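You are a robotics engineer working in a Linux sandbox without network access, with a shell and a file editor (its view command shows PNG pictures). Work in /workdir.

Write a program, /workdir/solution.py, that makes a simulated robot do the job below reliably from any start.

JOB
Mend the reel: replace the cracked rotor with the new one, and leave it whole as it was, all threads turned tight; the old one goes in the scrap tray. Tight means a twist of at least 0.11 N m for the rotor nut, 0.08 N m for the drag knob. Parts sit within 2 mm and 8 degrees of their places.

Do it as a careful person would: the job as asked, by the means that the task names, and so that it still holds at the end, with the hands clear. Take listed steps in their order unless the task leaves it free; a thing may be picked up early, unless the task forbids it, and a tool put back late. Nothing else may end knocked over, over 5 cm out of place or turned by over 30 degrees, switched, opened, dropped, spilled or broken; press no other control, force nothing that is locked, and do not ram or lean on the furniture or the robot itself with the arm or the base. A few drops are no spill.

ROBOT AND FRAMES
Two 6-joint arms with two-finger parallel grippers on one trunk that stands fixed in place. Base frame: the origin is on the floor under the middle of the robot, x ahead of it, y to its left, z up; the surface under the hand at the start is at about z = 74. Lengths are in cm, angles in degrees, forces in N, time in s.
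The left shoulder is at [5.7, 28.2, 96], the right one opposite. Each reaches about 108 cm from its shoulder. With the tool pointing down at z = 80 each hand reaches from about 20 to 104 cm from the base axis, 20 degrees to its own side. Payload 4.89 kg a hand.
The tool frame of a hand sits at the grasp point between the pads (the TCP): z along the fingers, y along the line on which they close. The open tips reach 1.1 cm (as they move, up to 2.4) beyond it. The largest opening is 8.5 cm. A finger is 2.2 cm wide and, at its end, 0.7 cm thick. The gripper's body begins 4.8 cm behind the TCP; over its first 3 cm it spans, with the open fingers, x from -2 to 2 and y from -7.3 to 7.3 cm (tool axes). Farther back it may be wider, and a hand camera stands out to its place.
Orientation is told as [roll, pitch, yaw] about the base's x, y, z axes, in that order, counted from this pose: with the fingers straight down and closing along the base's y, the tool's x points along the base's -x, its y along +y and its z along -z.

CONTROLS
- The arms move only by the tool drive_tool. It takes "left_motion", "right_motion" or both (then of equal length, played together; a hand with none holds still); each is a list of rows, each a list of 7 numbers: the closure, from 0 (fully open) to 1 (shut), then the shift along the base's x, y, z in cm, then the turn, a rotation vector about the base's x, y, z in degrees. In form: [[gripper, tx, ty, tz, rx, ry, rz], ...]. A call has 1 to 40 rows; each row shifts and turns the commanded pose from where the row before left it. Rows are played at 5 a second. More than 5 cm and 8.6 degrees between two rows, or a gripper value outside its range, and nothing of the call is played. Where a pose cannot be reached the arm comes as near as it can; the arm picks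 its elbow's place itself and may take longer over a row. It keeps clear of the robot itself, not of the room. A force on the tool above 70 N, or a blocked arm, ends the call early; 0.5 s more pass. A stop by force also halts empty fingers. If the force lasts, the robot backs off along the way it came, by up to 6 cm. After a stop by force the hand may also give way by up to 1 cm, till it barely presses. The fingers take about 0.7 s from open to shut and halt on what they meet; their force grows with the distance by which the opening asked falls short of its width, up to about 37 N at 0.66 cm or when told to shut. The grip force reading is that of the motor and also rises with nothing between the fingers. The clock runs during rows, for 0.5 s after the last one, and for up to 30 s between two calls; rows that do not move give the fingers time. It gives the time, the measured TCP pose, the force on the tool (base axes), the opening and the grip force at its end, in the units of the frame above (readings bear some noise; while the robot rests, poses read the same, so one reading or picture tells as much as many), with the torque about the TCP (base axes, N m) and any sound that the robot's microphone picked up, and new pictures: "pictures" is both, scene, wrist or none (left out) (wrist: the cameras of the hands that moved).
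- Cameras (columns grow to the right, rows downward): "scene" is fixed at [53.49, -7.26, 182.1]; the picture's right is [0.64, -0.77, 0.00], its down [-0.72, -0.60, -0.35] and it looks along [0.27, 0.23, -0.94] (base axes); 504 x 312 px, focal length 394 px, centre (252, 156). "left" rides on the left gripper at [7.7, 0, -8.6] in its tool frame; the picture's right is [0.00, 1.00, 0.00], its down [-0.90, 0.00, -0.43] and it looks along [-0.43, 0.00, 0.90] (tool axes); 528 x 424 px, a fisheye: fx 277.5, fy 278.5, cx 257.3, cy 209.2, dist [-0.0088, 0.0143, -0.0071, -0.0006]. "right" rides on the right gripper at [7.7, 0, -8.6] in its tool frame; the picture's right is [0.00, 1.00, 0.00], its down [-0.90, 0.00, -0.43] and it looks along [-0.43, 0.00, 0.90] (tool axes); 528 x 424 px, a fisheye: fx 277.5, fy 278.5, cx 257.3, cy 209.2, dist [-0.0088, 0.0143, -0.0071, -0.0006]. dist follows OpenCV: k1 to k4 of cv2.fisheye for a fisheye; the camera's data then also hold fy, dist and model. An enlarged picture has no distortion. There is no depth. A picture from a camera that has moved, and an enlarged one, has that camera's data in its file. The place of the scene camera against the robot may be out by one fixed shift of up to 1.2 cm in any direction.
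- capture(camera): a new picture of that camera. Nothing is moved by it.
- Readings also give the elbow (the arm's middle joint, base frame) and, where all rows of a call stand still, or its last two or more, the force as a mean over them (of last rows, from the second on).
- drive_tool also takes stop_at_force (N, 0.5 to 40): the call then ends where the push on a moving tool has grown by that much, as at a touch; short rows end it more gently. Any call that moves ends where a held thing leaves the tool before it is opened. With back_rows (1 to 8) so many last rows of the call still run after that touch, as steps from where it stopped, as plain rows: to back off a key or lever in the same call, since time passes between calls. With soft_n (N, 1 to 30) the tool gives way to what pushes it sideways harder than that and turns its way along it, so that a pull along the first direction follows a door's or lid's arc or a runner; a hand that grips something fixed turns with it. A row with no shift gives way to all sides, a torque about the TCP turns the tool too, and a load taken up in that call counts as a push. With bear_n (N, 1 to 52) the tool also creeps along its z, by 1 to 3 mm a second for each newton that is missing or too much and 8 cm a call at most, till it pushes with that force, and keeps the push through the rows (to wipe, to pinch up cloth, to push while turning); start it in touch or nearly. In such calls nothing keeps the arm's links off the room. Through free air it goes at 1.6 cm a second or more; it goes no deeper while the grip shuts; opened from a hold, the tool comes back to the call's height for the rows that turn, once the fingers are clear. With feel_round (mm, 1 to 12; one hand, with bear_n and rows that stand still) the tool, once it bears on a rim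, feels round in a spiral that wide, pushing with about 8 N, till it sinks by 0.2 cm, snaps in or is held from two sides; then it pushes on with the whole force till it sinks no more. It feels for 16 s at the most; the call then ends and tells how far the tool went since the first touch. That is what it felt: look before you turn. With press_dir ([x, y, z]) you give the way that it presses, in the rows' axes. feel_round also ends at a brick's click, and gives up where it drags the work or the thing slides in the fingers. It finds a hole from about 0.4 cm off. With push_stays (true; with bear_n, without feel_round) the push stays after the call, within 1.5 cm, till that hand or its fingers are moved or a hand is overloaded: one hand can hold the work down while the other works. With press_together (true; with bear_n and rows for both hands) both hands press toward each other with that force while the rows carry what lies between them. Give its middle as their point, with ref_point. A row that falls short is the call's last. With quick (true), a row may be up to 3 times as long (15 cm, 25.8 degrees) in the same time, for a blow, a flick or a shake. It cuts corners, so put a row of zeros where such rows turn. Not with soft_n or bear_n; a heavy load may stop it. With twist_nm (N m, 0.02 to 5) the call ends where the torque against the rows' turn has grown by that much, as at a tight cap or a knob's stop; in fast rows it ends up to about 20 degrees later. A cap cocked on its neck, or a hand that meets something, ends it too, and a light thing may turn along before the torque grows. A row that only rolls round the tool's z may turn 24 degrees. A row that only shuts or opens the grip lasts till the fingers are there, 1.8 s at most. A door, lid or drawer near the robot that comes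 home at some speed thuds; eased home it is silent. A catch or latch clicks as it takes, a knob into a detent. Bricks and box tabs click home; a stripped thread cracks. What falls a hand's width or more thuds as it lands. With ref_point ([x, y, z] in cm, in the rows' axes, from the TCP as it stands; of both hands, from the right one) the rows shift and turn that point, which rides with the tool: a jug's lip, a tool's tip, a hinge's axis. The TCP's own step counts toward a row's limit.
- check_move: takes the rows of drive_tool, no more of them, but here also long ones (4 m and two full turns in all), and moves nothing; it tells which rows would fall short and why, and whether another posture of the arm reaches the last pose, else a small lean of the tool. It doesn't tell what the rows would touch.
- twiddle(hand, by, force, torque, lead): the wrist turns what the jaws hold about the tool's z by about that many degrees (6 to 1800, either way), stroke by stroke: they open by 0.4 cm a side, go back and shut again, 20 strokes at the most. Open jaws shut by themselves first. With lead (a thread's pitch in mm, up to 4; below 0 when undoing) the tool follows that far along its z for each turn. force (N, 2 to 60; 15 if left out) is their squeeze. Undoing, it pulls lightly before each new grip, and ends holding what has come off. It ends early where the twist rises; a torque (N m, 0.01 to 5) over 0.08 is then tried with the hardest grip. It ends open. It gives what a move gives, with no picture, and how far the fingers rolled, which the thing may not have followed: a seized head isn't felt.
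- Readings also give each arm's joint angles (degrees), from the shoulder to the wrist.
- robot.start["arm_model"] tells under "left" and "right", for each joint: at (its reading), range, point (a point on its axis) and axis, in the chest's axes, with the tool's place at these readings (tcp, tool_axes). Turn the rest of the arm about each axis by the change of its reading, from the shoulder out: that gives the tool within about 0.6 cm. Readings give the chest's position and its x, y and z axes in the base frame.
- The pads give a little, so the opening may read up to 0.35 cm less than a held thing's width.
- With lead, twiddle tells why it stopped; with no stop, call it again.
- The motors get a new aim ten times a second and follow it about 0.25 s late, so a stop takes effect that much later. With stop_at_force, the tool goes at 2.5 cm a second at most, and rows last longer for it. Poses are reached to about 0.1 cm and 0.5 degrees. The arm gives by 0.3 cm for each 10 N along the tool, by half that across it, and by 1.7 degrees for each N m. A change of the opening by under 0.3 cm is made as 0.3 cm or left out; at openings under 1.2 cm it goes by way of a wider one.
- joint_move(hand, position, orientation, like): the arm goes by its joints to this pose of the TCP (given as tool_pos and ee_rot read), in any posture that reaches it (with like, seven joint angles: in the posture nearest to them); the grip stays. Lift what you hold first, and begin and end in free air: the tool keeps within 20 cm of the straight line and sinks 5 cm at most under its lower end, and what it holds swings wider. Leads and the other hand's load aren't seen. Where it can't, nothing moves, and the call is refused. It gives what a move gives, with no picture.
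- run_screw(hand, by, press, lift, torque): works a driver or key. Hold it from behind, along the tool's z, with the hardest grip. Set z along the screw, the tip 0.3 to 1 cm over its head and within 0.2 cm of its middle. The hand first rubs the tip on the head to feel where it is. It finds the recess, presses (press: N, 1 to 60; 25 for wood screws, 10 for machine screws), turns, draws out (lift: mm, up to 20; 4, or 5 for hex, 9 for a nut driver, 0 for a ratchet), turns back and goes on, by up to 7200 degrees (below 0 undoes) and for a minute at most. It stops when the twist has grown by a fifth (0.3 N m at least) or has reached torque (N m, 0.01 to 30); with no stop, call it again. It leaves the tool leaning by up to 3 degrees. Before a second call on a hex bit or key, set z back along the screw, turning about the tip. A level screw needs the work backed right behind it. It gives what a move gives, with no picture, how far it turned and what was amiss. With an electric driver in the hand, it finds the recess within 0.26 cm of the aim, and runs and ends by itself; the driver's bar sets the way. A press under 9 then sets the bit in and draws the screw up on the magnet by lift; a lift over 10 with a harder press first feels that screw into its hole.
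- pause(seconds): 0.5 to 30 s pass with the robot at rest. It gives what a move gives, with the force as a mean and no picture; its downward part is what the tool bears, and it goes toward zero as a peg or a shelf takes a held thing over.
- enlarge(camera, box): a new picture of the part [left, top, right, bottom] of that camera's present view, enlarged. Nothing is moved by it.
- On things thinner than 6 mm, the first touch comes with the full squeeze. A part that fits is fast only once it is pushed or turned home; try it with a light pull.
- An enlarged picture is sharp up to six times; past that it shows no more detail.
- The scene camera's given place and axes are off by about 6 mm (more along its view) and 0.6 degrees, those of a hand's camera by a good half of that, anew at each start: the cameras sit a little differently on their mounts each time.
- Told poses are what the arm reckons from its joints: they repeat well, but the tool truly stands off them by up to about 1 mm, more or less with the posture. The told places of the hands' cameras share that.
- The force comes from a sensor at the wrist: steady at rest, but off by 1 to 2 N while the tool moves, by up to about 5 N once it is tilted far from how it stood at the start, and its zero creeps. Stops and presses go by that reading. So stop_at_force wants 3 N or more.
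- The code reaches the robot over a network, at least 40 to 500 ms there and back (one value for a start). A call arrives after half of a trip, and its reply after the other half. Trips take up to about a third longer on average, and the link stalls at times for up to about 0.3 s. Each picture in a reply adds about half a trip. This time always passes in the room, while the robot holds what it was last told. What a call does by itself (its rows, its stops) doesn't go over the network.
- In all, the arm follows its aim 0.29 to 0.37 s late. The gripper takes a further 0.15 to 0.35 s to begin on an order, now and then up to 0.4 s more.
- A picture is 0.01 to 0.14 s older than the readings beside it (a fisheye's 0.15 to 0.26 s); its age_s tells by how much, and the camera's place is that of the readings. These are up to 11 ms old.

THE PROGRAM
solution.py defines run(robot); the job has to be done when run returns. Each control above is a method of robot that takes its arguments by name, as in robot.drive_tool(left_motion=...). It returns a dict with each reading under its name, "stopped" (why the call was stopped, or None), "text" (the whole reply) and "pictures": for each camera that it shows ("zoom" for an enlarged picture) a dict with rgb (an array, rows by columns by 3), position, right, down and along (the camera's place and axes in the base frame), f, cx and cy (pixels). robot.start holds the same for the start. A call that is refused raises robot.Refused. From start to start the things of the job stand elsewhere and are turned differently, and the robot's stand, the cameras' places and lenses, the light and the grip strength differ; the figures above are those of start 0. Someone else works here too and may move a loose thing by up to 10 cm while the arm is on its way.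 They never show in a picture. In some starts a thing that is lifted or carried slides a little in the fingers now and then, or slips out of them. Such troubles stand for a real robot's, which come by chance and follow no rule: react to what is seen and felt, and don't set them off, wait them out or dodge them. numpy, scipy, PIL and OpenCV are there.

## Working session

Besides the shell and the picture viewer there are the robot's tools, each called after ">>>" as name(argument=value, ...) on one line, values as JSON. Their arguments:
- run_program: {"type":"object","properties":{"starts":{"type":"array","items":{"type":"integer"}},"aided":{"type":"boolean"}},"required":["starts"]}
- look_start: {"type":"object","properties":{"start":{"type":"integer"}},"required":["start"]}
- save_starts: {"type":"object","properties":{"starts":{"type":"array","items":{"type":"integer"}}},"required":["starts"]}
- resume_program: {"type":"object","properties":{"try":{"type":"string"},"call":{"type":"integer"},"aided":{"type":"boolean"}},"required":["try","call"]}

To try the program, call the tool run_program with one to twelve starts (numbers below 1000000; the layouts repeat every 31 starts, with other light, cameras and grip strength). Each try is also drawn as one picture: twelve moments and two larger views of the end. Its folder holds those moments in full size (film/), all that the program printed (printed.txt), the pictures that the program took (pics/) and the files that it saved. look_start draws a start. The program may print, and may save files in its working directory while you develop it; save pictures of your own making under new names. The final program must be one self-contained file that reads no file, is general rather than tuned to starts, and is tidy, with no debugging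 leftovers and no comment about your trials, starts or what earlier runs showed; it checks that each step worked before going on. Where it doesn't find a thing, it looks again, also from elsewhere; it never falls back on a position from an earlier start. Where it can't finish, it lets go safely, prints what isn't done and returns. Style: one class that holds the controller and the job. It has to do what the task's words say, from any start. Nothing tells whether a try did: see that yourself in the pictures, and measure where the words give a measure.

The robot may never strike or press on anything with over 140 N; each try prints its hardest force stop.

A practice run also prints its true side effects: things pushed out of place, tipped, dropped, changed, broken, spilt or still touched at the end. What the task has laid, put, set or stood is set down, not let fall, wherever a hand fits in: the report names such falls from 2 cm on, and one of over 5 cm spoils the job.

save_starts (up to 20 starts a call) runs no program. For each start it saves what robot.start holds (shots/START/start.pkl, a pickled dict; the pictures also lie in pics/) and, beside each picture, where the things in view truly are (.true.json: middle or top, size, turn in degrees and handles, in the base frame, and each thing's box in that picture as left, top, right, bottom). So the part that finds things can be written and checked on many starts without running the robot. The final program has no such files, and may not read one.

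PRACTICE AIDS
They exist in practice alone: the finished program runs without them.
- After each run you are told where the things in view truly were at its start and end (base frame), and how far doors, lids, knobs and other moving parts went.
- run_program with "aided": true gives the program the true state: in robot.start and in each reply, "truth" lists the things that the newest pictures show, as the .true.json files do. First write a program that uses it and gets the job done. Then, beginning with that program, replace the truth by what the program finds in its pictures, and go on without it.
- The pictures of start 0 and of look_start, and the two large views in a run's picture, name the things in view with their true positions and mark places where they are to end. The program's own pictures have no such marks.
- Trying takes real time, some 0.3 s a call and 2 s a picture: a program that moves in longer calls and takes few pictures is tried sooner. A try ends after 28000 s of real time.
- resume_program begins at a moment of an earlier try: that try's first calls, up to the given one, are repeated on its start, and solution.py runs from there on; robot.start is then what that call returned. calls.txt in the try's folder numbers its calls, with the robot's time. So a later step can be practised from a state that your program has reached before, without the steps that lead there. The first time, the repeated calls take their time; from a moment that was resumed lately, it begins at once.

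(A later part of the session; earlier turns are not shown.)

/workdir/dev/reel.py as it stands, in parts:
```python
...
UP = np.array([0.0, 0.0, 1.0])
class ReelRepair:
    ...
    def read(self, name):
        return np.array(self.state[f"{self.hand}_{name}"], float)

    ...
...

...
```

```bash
        camera = self.corrected(self.carried(self.camera[self.hand], *self.tool_frame()))
        size = np.array(camera["rgb"].shape[1::-1])
        half = np.clip(camera["f"] * radius / np.linalg.norm(point - camera["position"]), 44, 170)
        centre = np.clip(self.project(camera, point), half, size - half)
        box = np.r_[centre - half, centre + half].astype(int).tolist()
        return self.corrected(self.robot.enlarge(camera=self.hand, box=box)["pictures"]["zoom"])

    def scan(self):
        """A wide picture; with an empty hand it also renews the map of the bare table."""
        picture = self.corrected(self.robot.capture(camera=self.hand)["pictures"][self.hand])
        if not self.held:
            colours = self.colours(picture, self.table)
            wood = cv2.morphologyEx(colours["wood"].astype(np.uint8), cv2.MORPH_CLOSE, np.ones((4, 4), np.uint8))
            self.bare[colours["seen"]] = wood[colours["seen"]]
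        return picture

    def colours(self, picture, z):
        """Masks over GRID of what shows at this height, by its colour against the table's wood."""
        pixels = self.project(picture, np.dstack([GRID, np.full(GRID.shape[:2], z)]))
        column, row = pixels[..., 0] - picture["cx"], pixels[..., 1] - picture["cy"]
        seen = (np.hypot(column, row) < 1.02 * picture["f"]) & (np.abs(column) < 250) & (row > -200) & (row < 40)
        levels = np.log(cv2.remap(picture["rgb"], pixels.astype(np.float32), None, cv2.INTER_LINEAR) + 4.0)
        levels -= np.log(np.median(picture["rgb"][:200, 100:430].reshape(-1, 3), axis=0) + 4.0)
        red, blue, light = levels[..., 0] - levels[..., 1], levels[..., 2] - levels[..., 1], levels[..., 1]
        wood = (np.abs(red) < 0.15) & (np.abs(blue) < 0.25) & (light > -0.9) & (light < 0.7)
        masks = dict(seen=seen, wood=wood, red=red > 0.6, black=(light < -0.6) & (blue > 0.15) & (red < 0.3),
                     grey=(light > -0.7) & (blue > 0.15), gold=(blue < -0.3) & (red < 0.5),
                     steel=~wood & (red < 0.1))
        return {name: mask & seen for name, mask in masks.items()}

    # ---- Matching shapes ----

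    def match(self, picture, points, tangents, blur):
        """How well the picture's edges run along each set of points, from -1 to 1."""
        middle = points.reshape(-1, 3).mean(axis=0)
        sigma = max(0.8, blur * picture["f"] / np.linalg.norm(middle - picture["position"]))
        image = cv2.GaussianBlur(np.sqrt(picture["rgb"].astype(np.float32) / 255), (0, 0), sigma)
        across, down = (0.31 * sigma * cv2.Sobel(image, -1, *order) for order in ((1, 0), (0, 1)))
        xx, yy, xy = (across * across).sum(2), (down * down).sum(2), (across * down).sum(2)
        strength = np.sqrt(xx + yy) + 1e-6
        field = np.dstack([xx - yy, 2 * xy]) / (strength * (strength + 0.06))[..., None]
        pixels = self.project(picture, points)
        u, v = np.moveaxis(self.project(picture, points + 0.01 * tangents) - pixels, -1, 0)
        edges = cv2.remap(field.astype(np.float32), pixels.astype(np.float32), None, cv2.INTER_LINEAR)
        return ((edges[..., 0] * (v * v - u * u) - edges[..., 1] * 2 * u * v) / (u * u + v * v + 1e-12)).mean(-1)

    @staticmethod
    def rim_points(rims, ray, spacing=7.5):
        """Points and tangents on the rims of an upright part that is seen along the ray."""
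        points, tangents = [], []
        for radius, height, arc in rims:
            angles = np.arctan2(-ray[1], -ray[0]) + np.radians(np.arange(spacing / 2 - arc, arc, spacing))
            points.append(np.c_[radius * np.cos(angles), radius * np.sin(angles), np.full(len(angles), height)])
            tangents.append(np.c_[-np.sin(angles), np.cos(angles), np.zeros(len(angles))])
        return np.vstack(points), np.vstack(tangents)

    @staticmethod
    def rotor_outline():
        """Points and tangents on the arms and the bail of a rotor whose bail points along x."""
        points, tangents = [], []
        for y in (-3.95, -3.2, 3.2, 3.95):
            corners = np.array([(-0.85, y, 1.5), (-0.85, y, 5.5), (-0.47, y, 6.2),
                                (0.47, y, 6.2), (0.85, y, 5.5), (0.85, y, 1.5)])
            for start, end, count in zip(corners, corners[1:], (8, 3, 4, 3, 8)):
                points.append(np.linspace(start, end, count + 2)[1:-1])
                tangents.append(np.tile((end - start) / np.linalg.norm(end - start), (count, 1)))
        arc = np.linspace(-1.25, 1.25, 40)
        for side in (-0.1, 0.1):
            points.append(np.c_[0.45 + (4.6 + side) * np.cos(arc), (4.2 + side) * np.sin(arc), 5.3 + 0.2 * np.cos(arc)])
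            tangents.append(np.c_[-np.sin(arc), np.cos(arc), np.zeros(len(arc))])
        return np.vstack(points), np.vstack(tangents)

    def fit(self, picture, part, guess, span, depth=0.0, way=None):
        """The foot of an upright part near the guess, and how well its rims match there.

        The foot is sought within span to the sides and within depth along the way, which is
        the line of sight unless given.
        """
        foot = np.array(guess, float)
        for step, blur in ((0.1, 0.07), (0.03, 0.035), (0.01, 0.02)):
            ray = foot + part.rims[0][1] * UP - picture["position"]
            line, stride = (ray / ray[2], 4 * step) if way is None else (way, step)
            sideways = step * np.arange(-round(span / step), round(span / step) + 1)
            along = stride * np.arange(-round(depth / stride), round(depth / stride) + 1)
            x, y, z = (values.ravel() for values in np.meshgrid(sideways, sideways, along))
            feet = foot + np.c_[x, y, np.zeros(len(x))] + np.outer(z, line)
            points, tangents = self.rim_points(part.rims, ray)
            scores = self.match(picture, feet[:, None] + points, tangents, blur)
            foot = feet[scores.argmax()]
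            span, depth = min(span, 1.2 * step), min(depth, 1.2 * stride)
        return foot, scores.max()

    def bail_heading(self, foot, around=0.0, span=180):
        """The direction in which the bail of the rotor at this foot points."""
        picture = self.close_up(foot + 4.5 * UP, 6.0)
        points, tangents = self.rotor_outline()
        for step, blur in ((2.0, 0.09), (0.5, 0.04)):
            headings = around + np.arange(-span, span + step, step)
            turns = Rotation.from_euler("z", headings, degrees=True).inv().as_matrix()
            around, span = headings[self.match(picture, foot + points @ turns, tangents @ turns, blur).argmax()], 3
        return around

    # ---- Finding things ----

    def look(self, part, guess, span, **freedom):
        """The foot of the part if it stands near the guess, else None."""
        radius, height, _ = part.rims[0]
        picture = self.close_up(guess + height * UP, 1.3 * radius + span + 0.4 * freedom.get("depth", 0.0))
        foot, score = self.fit(picture, part, guess, span, **freedom)
        return foot if score > GOOD_MATCH else None

    def spot(self, picture, part, z):
        """The foot of the part if the wide picture shows it standing at this height, else None."""
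        radius, height, _ = part.rims[0]
        size = 2 * int(0.8 * radius / CELL) + 1
        share = cv2.blur(self.colours(picture, z + height)[part.colour].astype(np.float32), (size, size))
        likely = share > 0.12
        for other in self.parts:
            if other is not part and other.place is not None and not other.on_reel:
                likely &= self.distance(GRID, other.place) > 1.5
        cells = GRID[likely][np.argsort(-share[likely])[:30000]]
        if not len(cells):
            return None
        feet = np.c_[cells, np.full(len(cells), z)]
        points, tangents = self.rim_points([rim for rim in part.rims if rim[2] == 180], UP, spacing=15)
        scores = self.match(picture, feet[:, None] + points, tangents, 0.12)
        for _ in range(3):
            foot = self.look(part, feet[scores.argmax()], 0.6, depth=0.8)
            if foot is not None:
                ray = foot + height * UP - picture["position"]
                return foot + ray * (z - foot[2]) / ray[2]
            scores[self.distance(feet, feet[scores.argmax()]) < 1.5] = -1
        return None

    def spot_tray(self, picture):
        """The middle of the red tray if the wide picture shows enough of it, else None."""
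        colours = self.colours(picture, self.table + 1.8)
        red, wood = colours["red"].astype(np.float32), colours["wood"].astype(np.float32)
        x, y = np.meshgrid(*[np.arange(-48, 49) * CELL] * 2)
        best, middle = 0.25, None
        for angle in np.radians(np.arange(0, 90, 6)):
            out = np.maximum(np.abs(x * np.cos(angle) + y * np.sin(angle)), np.abs(y * np.cos(angle) - x * np.sin(angle)))
            inside = (out < TRAY_SIDE / 2 + 0.2).astype(np.float32)
            around = (out < TRAY_SIDE / 2 + 2.0) - inside
            scores = (cv2.filter2D(red - wood, -1, inside, borderType=cv2.BORDER_CONSTANT)
                      + cv2.filter2D(0.3 * wood - red, -1, around, borderType=cv2.BORDER_CONSTANT)) / inside.sum()
            if scores.max() > best:
                best, middle = scores.max(), GRID.reshape(-1, 2)[scores.argmax()]
        return middle

    def search(self, name, detect):
        """Looks from one lookout after the other, with both hands, till detect finds its thing."""
        for hand in sorted(SIDES, key=lambda hand: hand != self.hand):
            self.use(hand)
            for x, y, height, pitch in LOOKOUTS:
                self.travel((x, SIDES[hand] * y), z=self.table + height, pitch=pitch, opening=FULL_OPENING)
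                found = detect(self.scan())
                if found is not None:
                    return found
        raise RuntimeError(f"the {name} can't be found")

    def find(self, part):
        """Finds a loose part on the table: first from where the hand is, then from everywhere."""
        part.place, part.on_reel = None, False
        self.move(z=max(self.aim[self.hand][2], self.table + 22), opening=FULL_OPENING, rest=2)
        part.place = self.spot(self.scan(), part, self.table)
        if part.place is None:
            part.place = self.search(part.name, lambda picture: self.spot(picture, part, self.table))

    def find_on_shaft(self, part):
        """Looks whether the part is on the reel's shaft, and notes at what height."""
        self.travel(self.axis, opening=FULL_OPENING)
        lowest, highest = self.table + part.seat - 0.4, self.table + SHAFT_TIP - part.mouth + 0.2
        foot = self.look(part, np.r_[self.axis, (lowest + highest) / 2], 0.0, depth=(highest - lowest) / 2, way=UP)
        part.on_reel = foot is not None
        if part.on_reel:
            part.place = foot
        return part.on_reel

    def calibrate(self, part, guess):
        """Measures the error of the camera's mount on a part seen from several sides; returns its foot."""
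        top = part.rims[0][1] * UP
        lens = self.camera[self.hand]["position"]
        views = []
        for dx, dy, dz, yaw in ((-4, 4, 6, 0), (-4, -4, 2, 0), (0, 0, 0, 0), (0, 0, 0, 120), (0, 0, 0, -120)):
            xy = guess[:2] + (dx, SIDES[self.hand] * dy)
            self.plan(xy, self.cruise_height(xy) + dz, opening=FULL_OPENING)
            self.plan_roll(yaw - self.aim[self.hand][5])
            self.play(rest=2)
            foot = self.look(part, guess, 1.5, depth=0.8)
            if foot is None:
                return None
            origin, axes = self.tool_frame()
            views.append((origin, axes, axes.T @ (foot + top - origin) - lens))

        def misfit(unknown):
            turn = Rotation.from_rotvec(unknown[3:6], degrees=True)
            terms = [unknown[:6] / 0.35]
            for origin, axes, sight in views:
                miss = axes.T @ (np.r_[unknown[6:], guess[2]] + top - origin) - lens - unknown[:3] - turn.apply(sight)
                along = sight * (miss @ sight) / (sight @ sight)
                terms.append((miss - along) / 0.015 + along / 0.15)
            return np.concatenate(terms)

        solution = least_squares(misfit, np.r_[np.zeros(6), guess[:2]])
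        if np.abs(solution.fun).max() > 8:
            return None
        self.camera_error[self.hand] = solution.x[:6]
        return np.r_[solution.x[6:], guess[2]]

    # ---- Room ----

    def obstacles(self, but):
        """Rows of x, y, radius and top of the jig and of every known part but one."""
        turn = self.rotation([0, 0, self.old_rotor.home]).as_matrix()[:2, :2]
        cylinders = [(*(self.axis + turn @ (x, y)), radius, self.table + top) for x, y, radius, top in JIG]
        cylinders += [(*part.place[:2], part.radius, part.place[2] + part.height)
                      for part in self.parts if part is not but and part.place is not None]
        return np.array(cylinders)

    def free_spot(self, part, hands):
        """The bare place nearest to the reel's front that leaves these hands room to grip the part."""
        room = CELL * cv2.distanceTransform(np.pad(self.bare, 1).astype(np.uint8), cv2.DIST_L2, 5)[1:-1, 1:-1] + 1.5
        for x, y, radius, _ in self.obstacles(part):
            room = np.minimum(room, self.distance(GRID, (x, y)) - radius)
        cost = self.distance(GRID, self.axis - (20, 0)) + 10 * np.maximum(part.radius + 6.5 - room, 0)
        cost += 10 * np.maximum(19 - self.distance(GRID, self.axis), 0)
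        for hand in hands:
            cost += 10 * np.maximum(6 - self.spare_reach(hand, GRID, self.cruise_height(GRID)), 0)
        return GRID.reshape(-1, 2)[cost.argmin()]

    def grasp_yaw(self, part):
        """The tool's yaw that keeps the fingers off a rotor's arms and the hand off its surroundings."""
        obstacles, balls = self.obstacles(part), np.array(HAND, float)
        costs = {}
        for yaw in np.arange(-125.0, 126.0):
            askew = abs(self.wrapped(2 * (yaw + 90 - part.heading)) / 2) if self.is_rotor(part) else 0.0
            centres = part.place + part.grip * UP + self.rotation([0, 0, yaw]).apply(balls[:, :3] * (-1, 1, 1))
            aside = np.maximum(self.distance(centres[:, None], obstacles) - obstacles[:, 2], 0)
            above = np.maximum(centres[:, 2:] - obstacles[:, 3], 0)
            clearance = (np.hypot(aside, above) - balls[:, 3:]).min()
            if askew <= 24:
                costs[yaw] = askew + 0.1 * abs(yaw) + (0 if part.on_reel else 40 * max(1.5 - clearance, 0))
        return min(costs, key=costs.get)

    def is_rotor(self, part):
        return part is self.old_rotor or part is self.new_rotor

    # ---- Threads ----

    def regrip(self, part, wrist):
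        """Lets go of the part on the shaft, rolls the wrist to this angle and grips again."""
        self.plan(opening=part.opening)
        self.plan(self.axis)
        self.plan_roll(wrist - self.wrist())
        self.plan(opening=0.0)
        return self.play() and self.grips(part)

    def unscrew(self, part):
        """Turns the gripped part stroke by stroke till a light pull lifts it."""
        for _ in range(12):
            if not self.regrip(part, -WRIST_LIMIT):
                return False
            self.plan_roll(2 * WRIST_LIMIT, LEAD)
            height = self.aim[self.hand][2]
            self.plan(z=height + 0.25)
            self.play(rest=3)
            if self.read("wrist_force")[2] - self.force_zero[2] > -2.0 and not self.feel(height + 1.2, force=8):
                return True
            self.plan(z=height)
        self.play()
        return False

    def screw_on(self, part):
        """Turns the part down its thread, at last in small steps, till it takes its torque."""
        turned, small_steps, twists = 0.0, 0, [0.0]
        self.move(z=self.aim[self.hand][2] - 0.1)
        while turned < 12 * 360:
            if self.wrist() < 8 - WRIST_LIMIT and not self.regrip(part, WRIST_LIMIT):
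                return False
            before = self.wrist()
            if small_steps:
                self.plan_roll(-3.0, LEAD)
                self.play()
                twists.append(self.read("moment")[2] - self.twist_zero)
                if twists[-1] > part.torque or (len(twists) > 15 and np.median(twists[-15:]) > 0.7 * part.torque):
                    return True
                small_steps = 4 if twists[-1] > 0.05 else small_steps - 1
            else:
                loose = turned < 4.3 * 360
                self.plan_roll(-WRIST_LIMIT - before, LEAD, turn=23.8 if loose else 8.4)
                small_steps = 0 if self.play(twist_nm=0.15 if loose else 0.06) else 4
            turned += max(before - self.wrist(), 3.0)
        return False

    # ---- Handling ----

    def sight_held(self, part, offset):
        """Where the held part's foot seems to be in the tool's frame, else None."""
        origin, axes = self.tool_frame()
        foot = self.look(part, origin + axes @ offset, 0.6, depth=1.2)
        return None if foot is None else axes.T @ (foot - origin)

    def held_foot(self):
        origin, axes = self.tool_frame()
        return origin + axes @ self.hold.offset

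    def approach(self, part):
        """Brings the open hand close over a loose part and measures it anew; False if it has gone."""
        self.travel(part.place, opening=FULL_OPENING)
        self.scan()
        foot = self.look(part, part.place, 1.5)
        if foot is not None and self.hand not in self.camera_error:
            foot = self.calibrate(part, foot)
        if foot is None:
            return False
        part.place = foot
        if self.is_rotor(part):
            part.heading = self.bail_heading(foot)
        self.plan(foot, opening=part.opening)
        self.plan_roll(self.grasp_yaw(part) - self.aim[self.hand][5])
        self.play()
        height = foot[2] + part.grip + 5
        if self.distance(foot, self.axis) < 18:
            self.feel(height)
        self.move(z=max(height, self.pose()[2]) if self.state["stopped"] else height, rest=2)
        foot = self.look(part, part.place, 0.6)
        part.place = part.place if foot is None else foot
        return foot is not None

    def take(self, part):
        """Grips the part, on the reel or on the table, and lifts it clear."""
        if part.on_reel:
            self.travel(self.axis, opening=FULL_OPENING)
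            self.scan()
            self.plan(opening=part.opening)
            self.plan_roll(self.grasp_yaw(part) - self.aim[self.hand][5])
        elif not self.approach(part):
            return False
        above = part.place[2] + part.height + FINGERTIP + 0.8
        if not self.hover(part.place, above):
            return False
        self.force_zero, self.twist_zero = self.read("wrist_force"), self.read("moment")[2]
        if self.feel(part.place[2] + part.grip) or not self.move(opening=0.0, rest=1) or not self.grips(part):
            self.move(opening=part.opening)
            return False
        origin, axes = self.tool_frame()
        foot = self.look(part, part.place, 0.6)
        self.hold = SimpleNamespace(offset=axes.T @ ((part.place if foot is None else foot) - origin))
        self.hold.sight = self.sight_held(part, self.hold.offset)
        if self.is_rotor(part):
            part.heading = self.bail_heading(self.held_foot(), part.heading, 14)
        self.hold.turn = part.heading - self.pose()[5]
        if part.on_reel and part.torque and not self.unscrew(part):
            raise RuntimeError(f"the {part.name} doesn't come off its thread")
        self.held = part
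        clear = self.cruise_height(self.axis) if part.on_reel else self.pose()[2] + 1.0
        if self.feel(clear, force=10) and self.grips(part):
            self.let_go(part)
            return False
        return self.grips(part)

    def let_go(self, part):
        """Opens the hand where it is and draws it up."""
        part.place = self.held_foot()
        part.heading = self.pose()[5] + self.hold.turn
        part.on_reel = self.distance(part.place, self.axis) < 1.0
        self.held = None
        self.move(opening=part.opening)
        self.move(z=self.cruise_height(part.place), rest=1)

    def set_down(self, part, xy, surface):
        """Lowers the held part till it stands on the surface; False if something else is in the way."""
        hang = self.pose()[2] - self.held_foot()[2]
        self.move(xy=xy, z=min(self.aim[self.hand][2], surface + hang + 7))
        if not self.grips(part):
            return False
        touched = self.feel(surface + hang - 0.8)
        if not self.grips(part) or not touched or self.held_foot()[2] > surface + 1.6:
            return False
        self.let_go(part)
        part.place[2] = surface
        return True

    def lay_aside(self, part, hands=None):
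        """Sets the held part down on a free place that the hands can reach."""
        for _ in range(3):
            xy = self.free_spot(part, hands or {self.hand, self.worker})
            if self.travel(xy) and self.set_down(part, xy, self.table):
                return True
            if not self.grips(part):
                return False
            self.bare[self.distance(GRID, xy) < 3] = False
        raise RuntimeError(f"there is no free place for the {part.name}")

    def scrap(self, part):
        """Stands the held rotor in the middle of the tray, and looks whether it is there."""
        for yaw in (0, 0, 60, -60, 0):
            heading = np.radians(yaw + self.hold.turn)
            xy = self.tray - 1.3 * np.array([np.cos(heading), np.sin(heading)])
            if self.spare_reach(self.hand, xy, self.cruise_height(xy)) < 0 or not self.travel(xy, yaw):
                return False
            middle = self.spot_tray(self.scan())
            if middle is not None:
                shift, self.tray = middle - self.tray, middle
                if np.linalg.norm(shift) < 1.5:
                    return self.set_down(part, xy + shift, self.table + TRAY_FLOOR) and self.in_tray(part)
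        if self.lay_aside(part):
            self.tray = self.search("scrap tray", self.spot_tray)
        return False

    def in_tray(self, part):
        self.move(z=self.aim[self.hand][2] + 3, opening=FULL_OPENING, rest=2)
        foot, middle = self.look(part, part.place, 1.5), self.spot_tray(self.scan())
        return foot is not None and middle is not None and self.distance(foot, middle) < 3.5

    def has_slid(self, part):
        """Whether the held part has moved in the fingers since it was gripped."""
        sight = self.sight_held(part, self.hold.offset)
        if sight is None or self.hold.sight is None:
            return True
        drift = sight - self.hold.sight
        ray = sight - part.rims[0][1] * UP - self.camera[self.hand]["position"]
        along = ray * (drift @ ray) / (ray @ ray)
        return np.linalg.norm(drift - along) > 0.06 or np.linalg.norm(along) > 0.35

    def slide_on(self, part):
        """Lowers the held part over the shaft to its seat or to the start of its thread."""
        offset = self.held_foot() - self.pose()[:3]
        end = self.table + part.seat + (THREAD_LENGTH if part.torque else 0.0)
        if not self.hover(self.axis - offset[:2], self.table + SHAFT_TIP + 0.4 - part.mouth - offset[2]):
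            return False
        self.force_zero, self.twist_zero = self.read("wrist_force"), self.read("moment")[2]
        for _ in range(4):
            self.feel(end - 0.5 - offset[2], force=5)
            if not self.grips(part):
                return False
            if self.held_foot()[2] < end + 0.2:
                return True
            self.play(rest=5, bear_n=8, feel_round=3)
            self.aim[self.hand] = self.pose()
        self.feel(self.cruise_height(self.axis), force=15)
        return False

    def mount(self, part):
        """Puts the held part on the reel as it was, and looks whether it sits."""
        if not self.travel(self.axis, 0.0 if part.torque else self.wrapped(part.home - self.hold.turn)):
            return False
        if part.torque:
            self.plan_roll(WRIST_LIMIT - self.wrist())
        if not self.play(rest=1) or self.has_slid(part) or not self.slide_on(part):
            return False
        tight = not part.torque or self.screw_on(part)
        self.let_go(part)
        return tight and self.seated(part)

    def seated(self, part):
        if not self.find_on_shaft(part) or abs(part.place[2] - self.table - part.seat) > 0.3:
            return False
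        if self.is_rotor(part):
            part.heading = self.bail_heading(part.place)
            return abs(self.wrapped(part.heading - part.home)) < 4
        return True

    def recover(self, part):
        """After a failed step: empties the hand and finds out where the part is."""
        if self.held and self.grips(part) and self.lay_aside(part):
            return
        near_reel = self.hand == self.worker and self.distance(self.pose(), self.axis) < 6
        self.held = None
        self.move(opening=part.opening)
        self.move(z=max(self.aim[self.hand][2], self.cruise_height(self.pose())))
        if not (near_reel and self.find_on_shaft(part)):
            self.find(part)

    def hand_for(self, xy):
        """The working hand if it reaches the place well, else the one that reaches it better."""
        spare = {hand: self.spare_reach(hand, xy, self.cruise_height(xy) + 3) for hand in SIDES}
        return self.worker if spare[self.worker] > 1.5 else max(spare, key=spare.get)

    def transfer(self, part, deliver):
        """Takes the part and delivers it, by way of the table if that needs both hands."""
        for _ in range(TRIES):
            giver = self.hand_for(self.tray) if deliver == self.scrap else self.worker
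            taker = giver if self.spare_reach(giver, part.place, self.cruise_height(part.place) + 3) > 1.5 else None
            self.use(self.worker if part.on_reel else taker or self.hand_for(part.place))
            if self.take(part):
                if self.hand == giver and deliver(part):
                    return
                if self.hand != giver and self.lay_aside(part, SIDES):
                    continue
            self.recover(part)
        raise RuntimeError(f"the {part.name} could not be moved to its place")

    # ---- The job ----

    def survey(self):
        """Finds the reel, the new rotor and the tray, and measures the reel closely."""
        knob, spool = self.stack[:2]
        reel = SimpleNamespace(**REEL_TOP)
        self.use("left")
        foot = self.search("reel", lambda picture: self.spot(picture, reel, self.table + spool.seat))
        self.axis = foot[:2]
        self.new_rotor.place = self.search("new rotor", lambda picture: self.spot(picture, self.new_rotor, self.table))
        self.tray = self.search("scrap tray", self.spot_tray)
        self.worker = max(SIDES, key=lambda hand: self.spare_reach(hand, foot, foot[2]))
        self.use(self.worker)
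        for _ in range(3):
            self.travel(foot, z=self.table + 26)
            seen = self.look(reel, foot, 2.5)
            seen = None if seen is None else self.calibrate(reel, seen)
            if seen is not None:
                break
        else:
            raise RuntimeError("the reel can't be measured")
        self.axis = seen[:2]
        top = self.table + knob.seat + knob.height + FINGERTIP
        self.plan(z=top + 1.5)
        self.plan_roll(-self.aim[self.hand][5])
        self.move(xy=self.axis, opening=0.0, rest=3)
        if not self.feel(top - 1.5):
            raise RuntimeError("the drag knob can't be felt")
        error = self.pose()[2] - top
        self.table += error
        self.camera_error[self.hand][2] -= error
        self.move(z=top + error + 1.0)
        for part in (*self.stack, self.old_rotor):
            part.place, part.on_reel = np.r_[self.axis, self.table + part.seat], True
        self.note_heading()

    def note_heading(self):
        """Measures how the cracked rotor is turned; the new one is to sit the same way."""
        self.travel(self.axis, opening=FULL_OPENING)
        heading = self.bail_heading(self.old_rotor.place)
        self.old_rotor.heading = self.old_rotor.home = self.new_rotor.home = heading

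    def steps(self):
        """The job's steps in their order, each with what it is called."""
        yield "find the reel, the new rotor and the tray", self.survey, ()
        for part in self.stack:
            yield f"take off the {part.name}", self.transfer, (part, self.lay_aside)
            if part.name == "spool":
                yield "measure the cracked rotor", self.note_heading, ()
        yield "put the cracked rotor in the tray", self.transfer, (self.old_rotor, self.scrap)
        for part in (self.new_rotor, *reversed(self.stack)):
            yield f"fit the {part.name}", self.transfer, (part, self.mount)

    def withdraw(self):
        """Sets down whatever is still held and takes the hand out of the way."""
        self.rows, self.aim[self.hand] = [], self.pose()
        if self.held and self.grips(self.held):
            self.lay_aside(self.held)
        self.held = None
        self.move(opening=min(self.read("width") + 1.2, FULL_OPENING))
        self.park()

    def mend(self):
        steps = list(self.steps())
        try:
            while steps:
                _, action, arguments = steps[0]
                action(*arguments)
                steps.pop(0)
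            print("The reel is mended, and the cracked rotor is in the scrap tray.")
        except (RuntimeError, self.robot.Refused) as trouble:
            print(f"Stopped: {trouble}. Not done: {'; '.join(name for name, _, _ in steps)}.")
        try:
            self.withdraw()
        except (RuntimeError, self.robot.Refused) as trouble:
            print(f"The hand could not be withdrawn: {trouble}.")


def run(robot):
    ReelRepair(robot).mend()
E
cat > dev/wrap.py <<'E'


# ======== dev logging ========
import time as _time, traceback as _tb, pickle as _pk
_LOG=open('log.txt','w',buffering=1)
def _f(v):
    if isinstance(v,SimpleNamespace): return getattr(v,'name','ns')
    if isinstance(v,dict): return 'pic' if 'rgb' in v else '{'+','.join(f'{k}={_f(x)}' for k,x in v.items())+'}'
    if isinstance(v,np.ndarray): return str(np.round(v,2).tolist()) if v.size<12 else 'arr'
    if isinstance(v,(float,np.floating)): return '%.2f'%v
    if isinstance(v,(tuple,list)): return '('+','.join(_f(x) for x in v)+')'
    if callable(v): return getattr(v,'__name__','fn')
    return str(v)
class _Proxy:
    def __init__(s,r): s.r=r; s.start=r.start; s.Refused=r.Refused; s.n=0; s.t=0; s.job=None; s.truth={}; s.depth=0; s.np=0
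    def log(s,x): _LOG.write('%6.1f %s%s\n'%(s.t,' '*s.depth,x))
    def __getattr__(s,name):
        def call(**kw):
            s.n+=1; r=getattr(s.r,name)(**kw); s.t=r.get('t',s.t); j=s.job
            if name=='drive_tool':
                h=j.hand; rows=kw[h+'_motion']; o={k:v for k,v in kw.items() if not k.endswith('_motion')}
                e=np.array(r[h+'_tool_pos'])-j.aim[h][:3]
                extra=' | '.join(l for l in r['text'].split('\n') if l and not l.startswith(('left_','right_','chest','t:','left joints','right joints')))
                s.log(f"#{s.n} {h[0]} n{len(rows)} {o or ''} p{r[h+'_tool_pos']} e{_f(e)} r{r[h+'_ee_rot']} F{r[h+'_wrist_force']} Mz{r[h+'_moment'][2]} w{r[h+'_width']} g{r[h+'_grip_force']} {extra[:260]}")
            else:
                s.np+=1
                if r.get('truth'):
                    for t in r['truth']: s.truth[t['name']]=dict(t,at=s.t)
                s.log(f"#{s.n} {name} {kw.get('box','')} pic{s.np}")
            return r
        return call
def _trace(name,short=False):
    f=getattr(ReelRepair,name)
    def g(self,*a,**k):
        P=self.robot
        if not short: P.log(f'> {name} {_f(a)} {_f(k) if k else ""}'); P.depth+=1
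        t0=_time.process_time()
        try: r=f(self,*a,**k)
        finally:
            if not short: P.depth-=1
        x=''
        if name in('fit','bail_heading'):
            nm=a[1].name if name=='fit' else None
            for n in ({'new rotor':['rotor'],'reel':['spool']}.get(nm,[nm]) if nm else ['rotor','cracked rotor']):
                t=P.truth.get(n)
                if t and t['at']==P.t:
                    c=np.array(t['centre'][:2]); b=np.radians(t['yaw']-90)
                    if 'rotor'==n or n=='cracked rotor': c=c-1.3*np.array([np.cos(b),np.sin(b)])
                    x+=f"  TRUE {n} {_f(c)} z{t['foot_top_z'][0]} hd{(t['yaw']-90)%360} tilt{t['tilt']}"
        if name=='calibrate': x=_f(self.camera_error.get(self.hand))
        if name=='take' and hasattr(self,'hold'): x=_f(vars(self.hold))
        if name=='survey': x=f'table {self.table:.2f} axis {_f(self.axis)} tray {_f(self.tray)} worker {self.worker}'
        P.log(f'< {name} {_f(a) if short else ""} {_f(k) if k and short else ""} -> {_f(r)} {x}'+(' cpu%.1f'%(_time.process_time()-t0) if short else ''))
        return r
    setattr(ReelRepair,name,g)
for _n in 'survey search find find_on_shaft calibrate unscrew screw_on approach take set_down lay_aside scrap in_tray has_slid slide_on mount seated recover transfer withdraw spot right_up stand_up'.split():
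    if hasattr(ReelRepair,_n): _trace(_n)
for _n in 'fit bail_heading spot_tray free_spot grasp_yaw sight_held'.split():
    if hasattr(ReelRepair,_n): _trace(_n,True)
_cu,_sc=ReelRepair.close_up,ReelRepair.scan
def _keep(self,p):
    d=dict(p); d['rgb']=cv2.imencode('.jpg',p['rgb'],[1,96])[1]; d['truth']={k:v for k,v in self.robot.truth.items() if v['at']==self.robot.t}; d['pose']=self.pose(); d['held']=self.held and self.held.name
    _PICS[self.robot.np]=d; return p
_PICS={}
ReelRepair.close_up=lambda self,*a:_keep(self,_cu(self,*a))
ReelRepair.scan=lambda self:_keep(self,_sc(self))
def run(robot):
    P=_Proxy(robot); job=ReelRepair(P); P.job=job
    try: MAIN(job)
    except Exception: print(_tb.format_exc()[-1200:]); P.log(_tb.format_exc())
    _pk.dump(_PICS,open('pics.pkl','wb'))
    print('sim time',P.t,'calls',P.n)
def MAIN(job): job.mend()
E
cat > dev/mk.sh <<'E'
#!/bin/bash
# mk.sh clean | mk.sh dev [extra.py]
cd /workdir
if [ "$1" = clean ]; then cp dev/reel.py solution.py; else cat dev/reel.py dev/wrap.py $2 > solution.py; fi
python3 -m py_compile solution.py && echo built
E
chmod +x dev/mk.sh
cat > dev/t1.py <<'E'
import sys; sys.path.insert(0,'/workdir/dev')
from vis import *; from lay import lay
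import reel, time
from reel import *
class Fake:
    def __init__(s,n): s.start=pickle.load(open(f'/workdir/shots/{n}/start.pkl','rb'))
for st in (0,3,4,8):
    j=ReelRepair(Fake(st)); a,c,b,tr,ty,T=lay(st); print(st,a,c,tr)
    for h in ('left','right'):
        pic=L(f'010_start{st}/survey_{h}')
        j.close_up=lambda *a:pic
        t=time.time(); print('  ',h,'tray',j.spot_tray(pic),round(time.time()-t,2))
        f=j.fit
        def fit(*a,**k):
            r=f(*a,**k); print('       fit',np.round(r[0],2),round(r[1],2)); return r
        j.fit=fit
        t=time.time(); print('     reel',j.spot(pic,SimpleNamespace(**REEL_TOP),86.1),round(time.time()-t,2))
        t=time.time(); print('     rotor',j.spot(pic,j.new_rotor,74),round(time.time()-t,2))
        j.fit=f
E
python3 dev/t1.py
```

```text
0 [82. 15.] [87.90756363 23.16668108] [ 89.  -13.4]
   left tray [ 89.5 -14.5] 0.25
       fit [83.19 14.23 84.86] 0.52
     reel [82.03982097 14.83475333 86.1       ] 0.18
       fit [88.82 22.87 72.56] 0.47
     rotor [87.76940791 23.01940791 74.        ] 0.13
   right tray [ 89.25 -13.75] 0.21
       fit [83.36 17.06 84.66] 0.44
     reel [82.03036716 14.65579109 86.1       ] 0.14
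       fit [95.02 39.81 74.04] 0.31
       fit [97.81 44.8  72.72] 0.27
       fit [99.94 26.8  72.56] 0.27
     rotor None 0.31
3 [82. -5.] [83.81265151 26.58092503] [ 83.1 -25.9]
   left tray [ 83.75 -25.75] 0.21
       fit [83.26 -6.93 84.66] 0.44
     reel [81.93347758 -5.07713428 86.1       ] 0.14
       fit [83.11 26.78 75.  ] 0.55
     rotor [83.73973918 26.7705538  74.        ] 0.15
   right tray [ 83.5  -26.25] 0.21
       fit [83.19 -4.34 84.66] 0.57
     reel [81.85650835 -5.57763022 86.1       ] 0.16
       fit [82.63 23.26 75.44] 0.39
     rotor [83.53101053 25.16855097 74.        ] 0.13
4 [82.  5.] [86.24169152 13.89018765] [ 80.5 -24.3]
   left tray [ 81.5  -24.25] 0.21
       fit [83.12  4.06 86.18] 0.47
     reel [83.19872732  3.98987086 86.1       ] 0.16
       fit [85.95 13.85 75.44] 0.51
     rotor [86.97924131 13.35207254 74.        ] 0.16
   right tray [ 81.   -24.25] 0.23
       fit [83.46  6.62 85.06] 0.52
     reel [82.47133743  5.26906411 86.1       ] 0.15
       fit [95.35 23.87 74.  ] 0.29
       fit [98.85 29.41 72.56] 0.27
       fit [93.35 23.31 75.44] 0.27
     rotor None 0.31
8 [87. 15.] [70.88008322 24.95680382] [80.3 -4.6]
   left tray [80.5 -5. ] 0.21
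       fit [82.82 16.54 84.66] 0.41
     reel [81.51822323 17.11597489 86.1       ] 0.14
       fit [71.09 24.86 72.56] 0.53
     rotor [70.66163868 24.93104689 74.        ] 0.12
   right tray [80.5  -4.25] 0.22
       fit [76.81  1.28 84.74] 0.26
       fit [88.6  17.31 84.66] 0.48
     reel [86.9832484  14.88636367 86.1       ] 0.25
       fit [68.48 17.83 75.32] 0.32
       fit [70.49 22.64 75.44] 0.41
     rotor [70.92313659 24.52802891 74.        ] 0.28
```

```bash
cd /workdir; python3 - <<'E'
s=open('dev/reel.py').read()
s=s.replace("""            foot = self.look(part, feet[scores.argmax()], 0.6, depth=0.8)
            if foot is not None:
                ray = foot + height * UP - picture["position"]
                return foot + ray * (z - foot[2]) / ray[2]
""","""            foot = self.look(part, feet[scores.argmax()], 0.6)
            if foot is not None:
                return foot
""")
open('dev/reel.py','w').write(s)
E
dev/mk.sh dev
```

```text
built
```

>>> run_program(starts=[1,3], aided=true)

```text
start 1: the program ran to its end; ended at 538 s after 323 calls; force stops 0; side effects: none; picture: runs/011_start1/film.png
truly, at the start (base frame, cm): rotor middle [79.3, 48.2, 77.1], turned 159.0 degrees; spool middle [82.0, 15.0, 89.2], turned -90.0 degrees; drag knob middle [82.0, 15.0, 93.7], turned -90.0 degrees; cracked rotor middle [80.7, 15.0, 86.3], turned -90.0 degrees; scrap top [81.2, -18.8, 74.4], turned -123.0 degrees
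truly, at the end (base frame, cm): rotor middle [80.7, 15.0, 86.3], turned -90.0 degrees; click wheel middle [67.5, -9.5, 74.4], turned -90.0 degrees; spool spacer middle [61.2, 15.0, 74.5], turned -90.0 degrees; spool middle [70.7, 32.5, 77.1], turned -90.0 degrees; rotor nut middle [89.2, 33.5, 74.5], turned -43.0 degrees; drag knob middle [70.5, -0.2, 75.2], turned -99.0 degrees; cracked rotor middle [81.3, -18.7, 77.5], turned -178.0 degrees; scrap top [81.2, -18.8, 74.4], turned -123.0 degrees
Stopped: the new rotor can't be found. Not done: fit the new rotor; fit the rotor nut; fit the click wheel; fit the spool spacer; fit the spool; fit the drag knob.
sim time 537.5 calls 323

start 3: the program ran to its end; ended at 181 s after 102 calls; force stops 0; side effects: none; picture: runs/011_start3/film.png
truly, at the start (base frame, cm): rotor middle [85.1, 26.4, 77.1], turned 82.0 degrees; spool middle [82.0, -5.0, 89.2], turned -90.0 degrees; drag knob middle [82.0, -5.0, 93.7], turned -90.0 degrees; cracked rotor middle [80.7, -5.0, 86.3], turned -90.0 degrees; scrap top [83.1, -25.9, 74.4], turned -114.0 degrees
truly, at the end (base frame, cm): rotor middle [85.1, 26.4, 77.1], turned 82.0 degrees; spool middle [82.0, -5.0, 89.2], turned -90.0 degrees; drag knob middle [64.5, -8.3, 75.2], turned -35.0 degrees; cracked rotor middle [80.7, -5.0, 86.3], turned -90.0 degrees; scrap top [83.1, -25.9, 74.4], turned -114.0 degrees
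Stopped: the drag knob can't be found. Not done: take off the drag knob; take off the spool; measure the cracked rotor; take off the spool spacer; take off the click wheel; take off the rotor nut; put the cracked rotor in the tray; fit the new rotor; fit the rotor nut; fit the click wheel; fit the spool spacer; fit the spool; fit the drag knob.
sim time 180.8 calls 102
```

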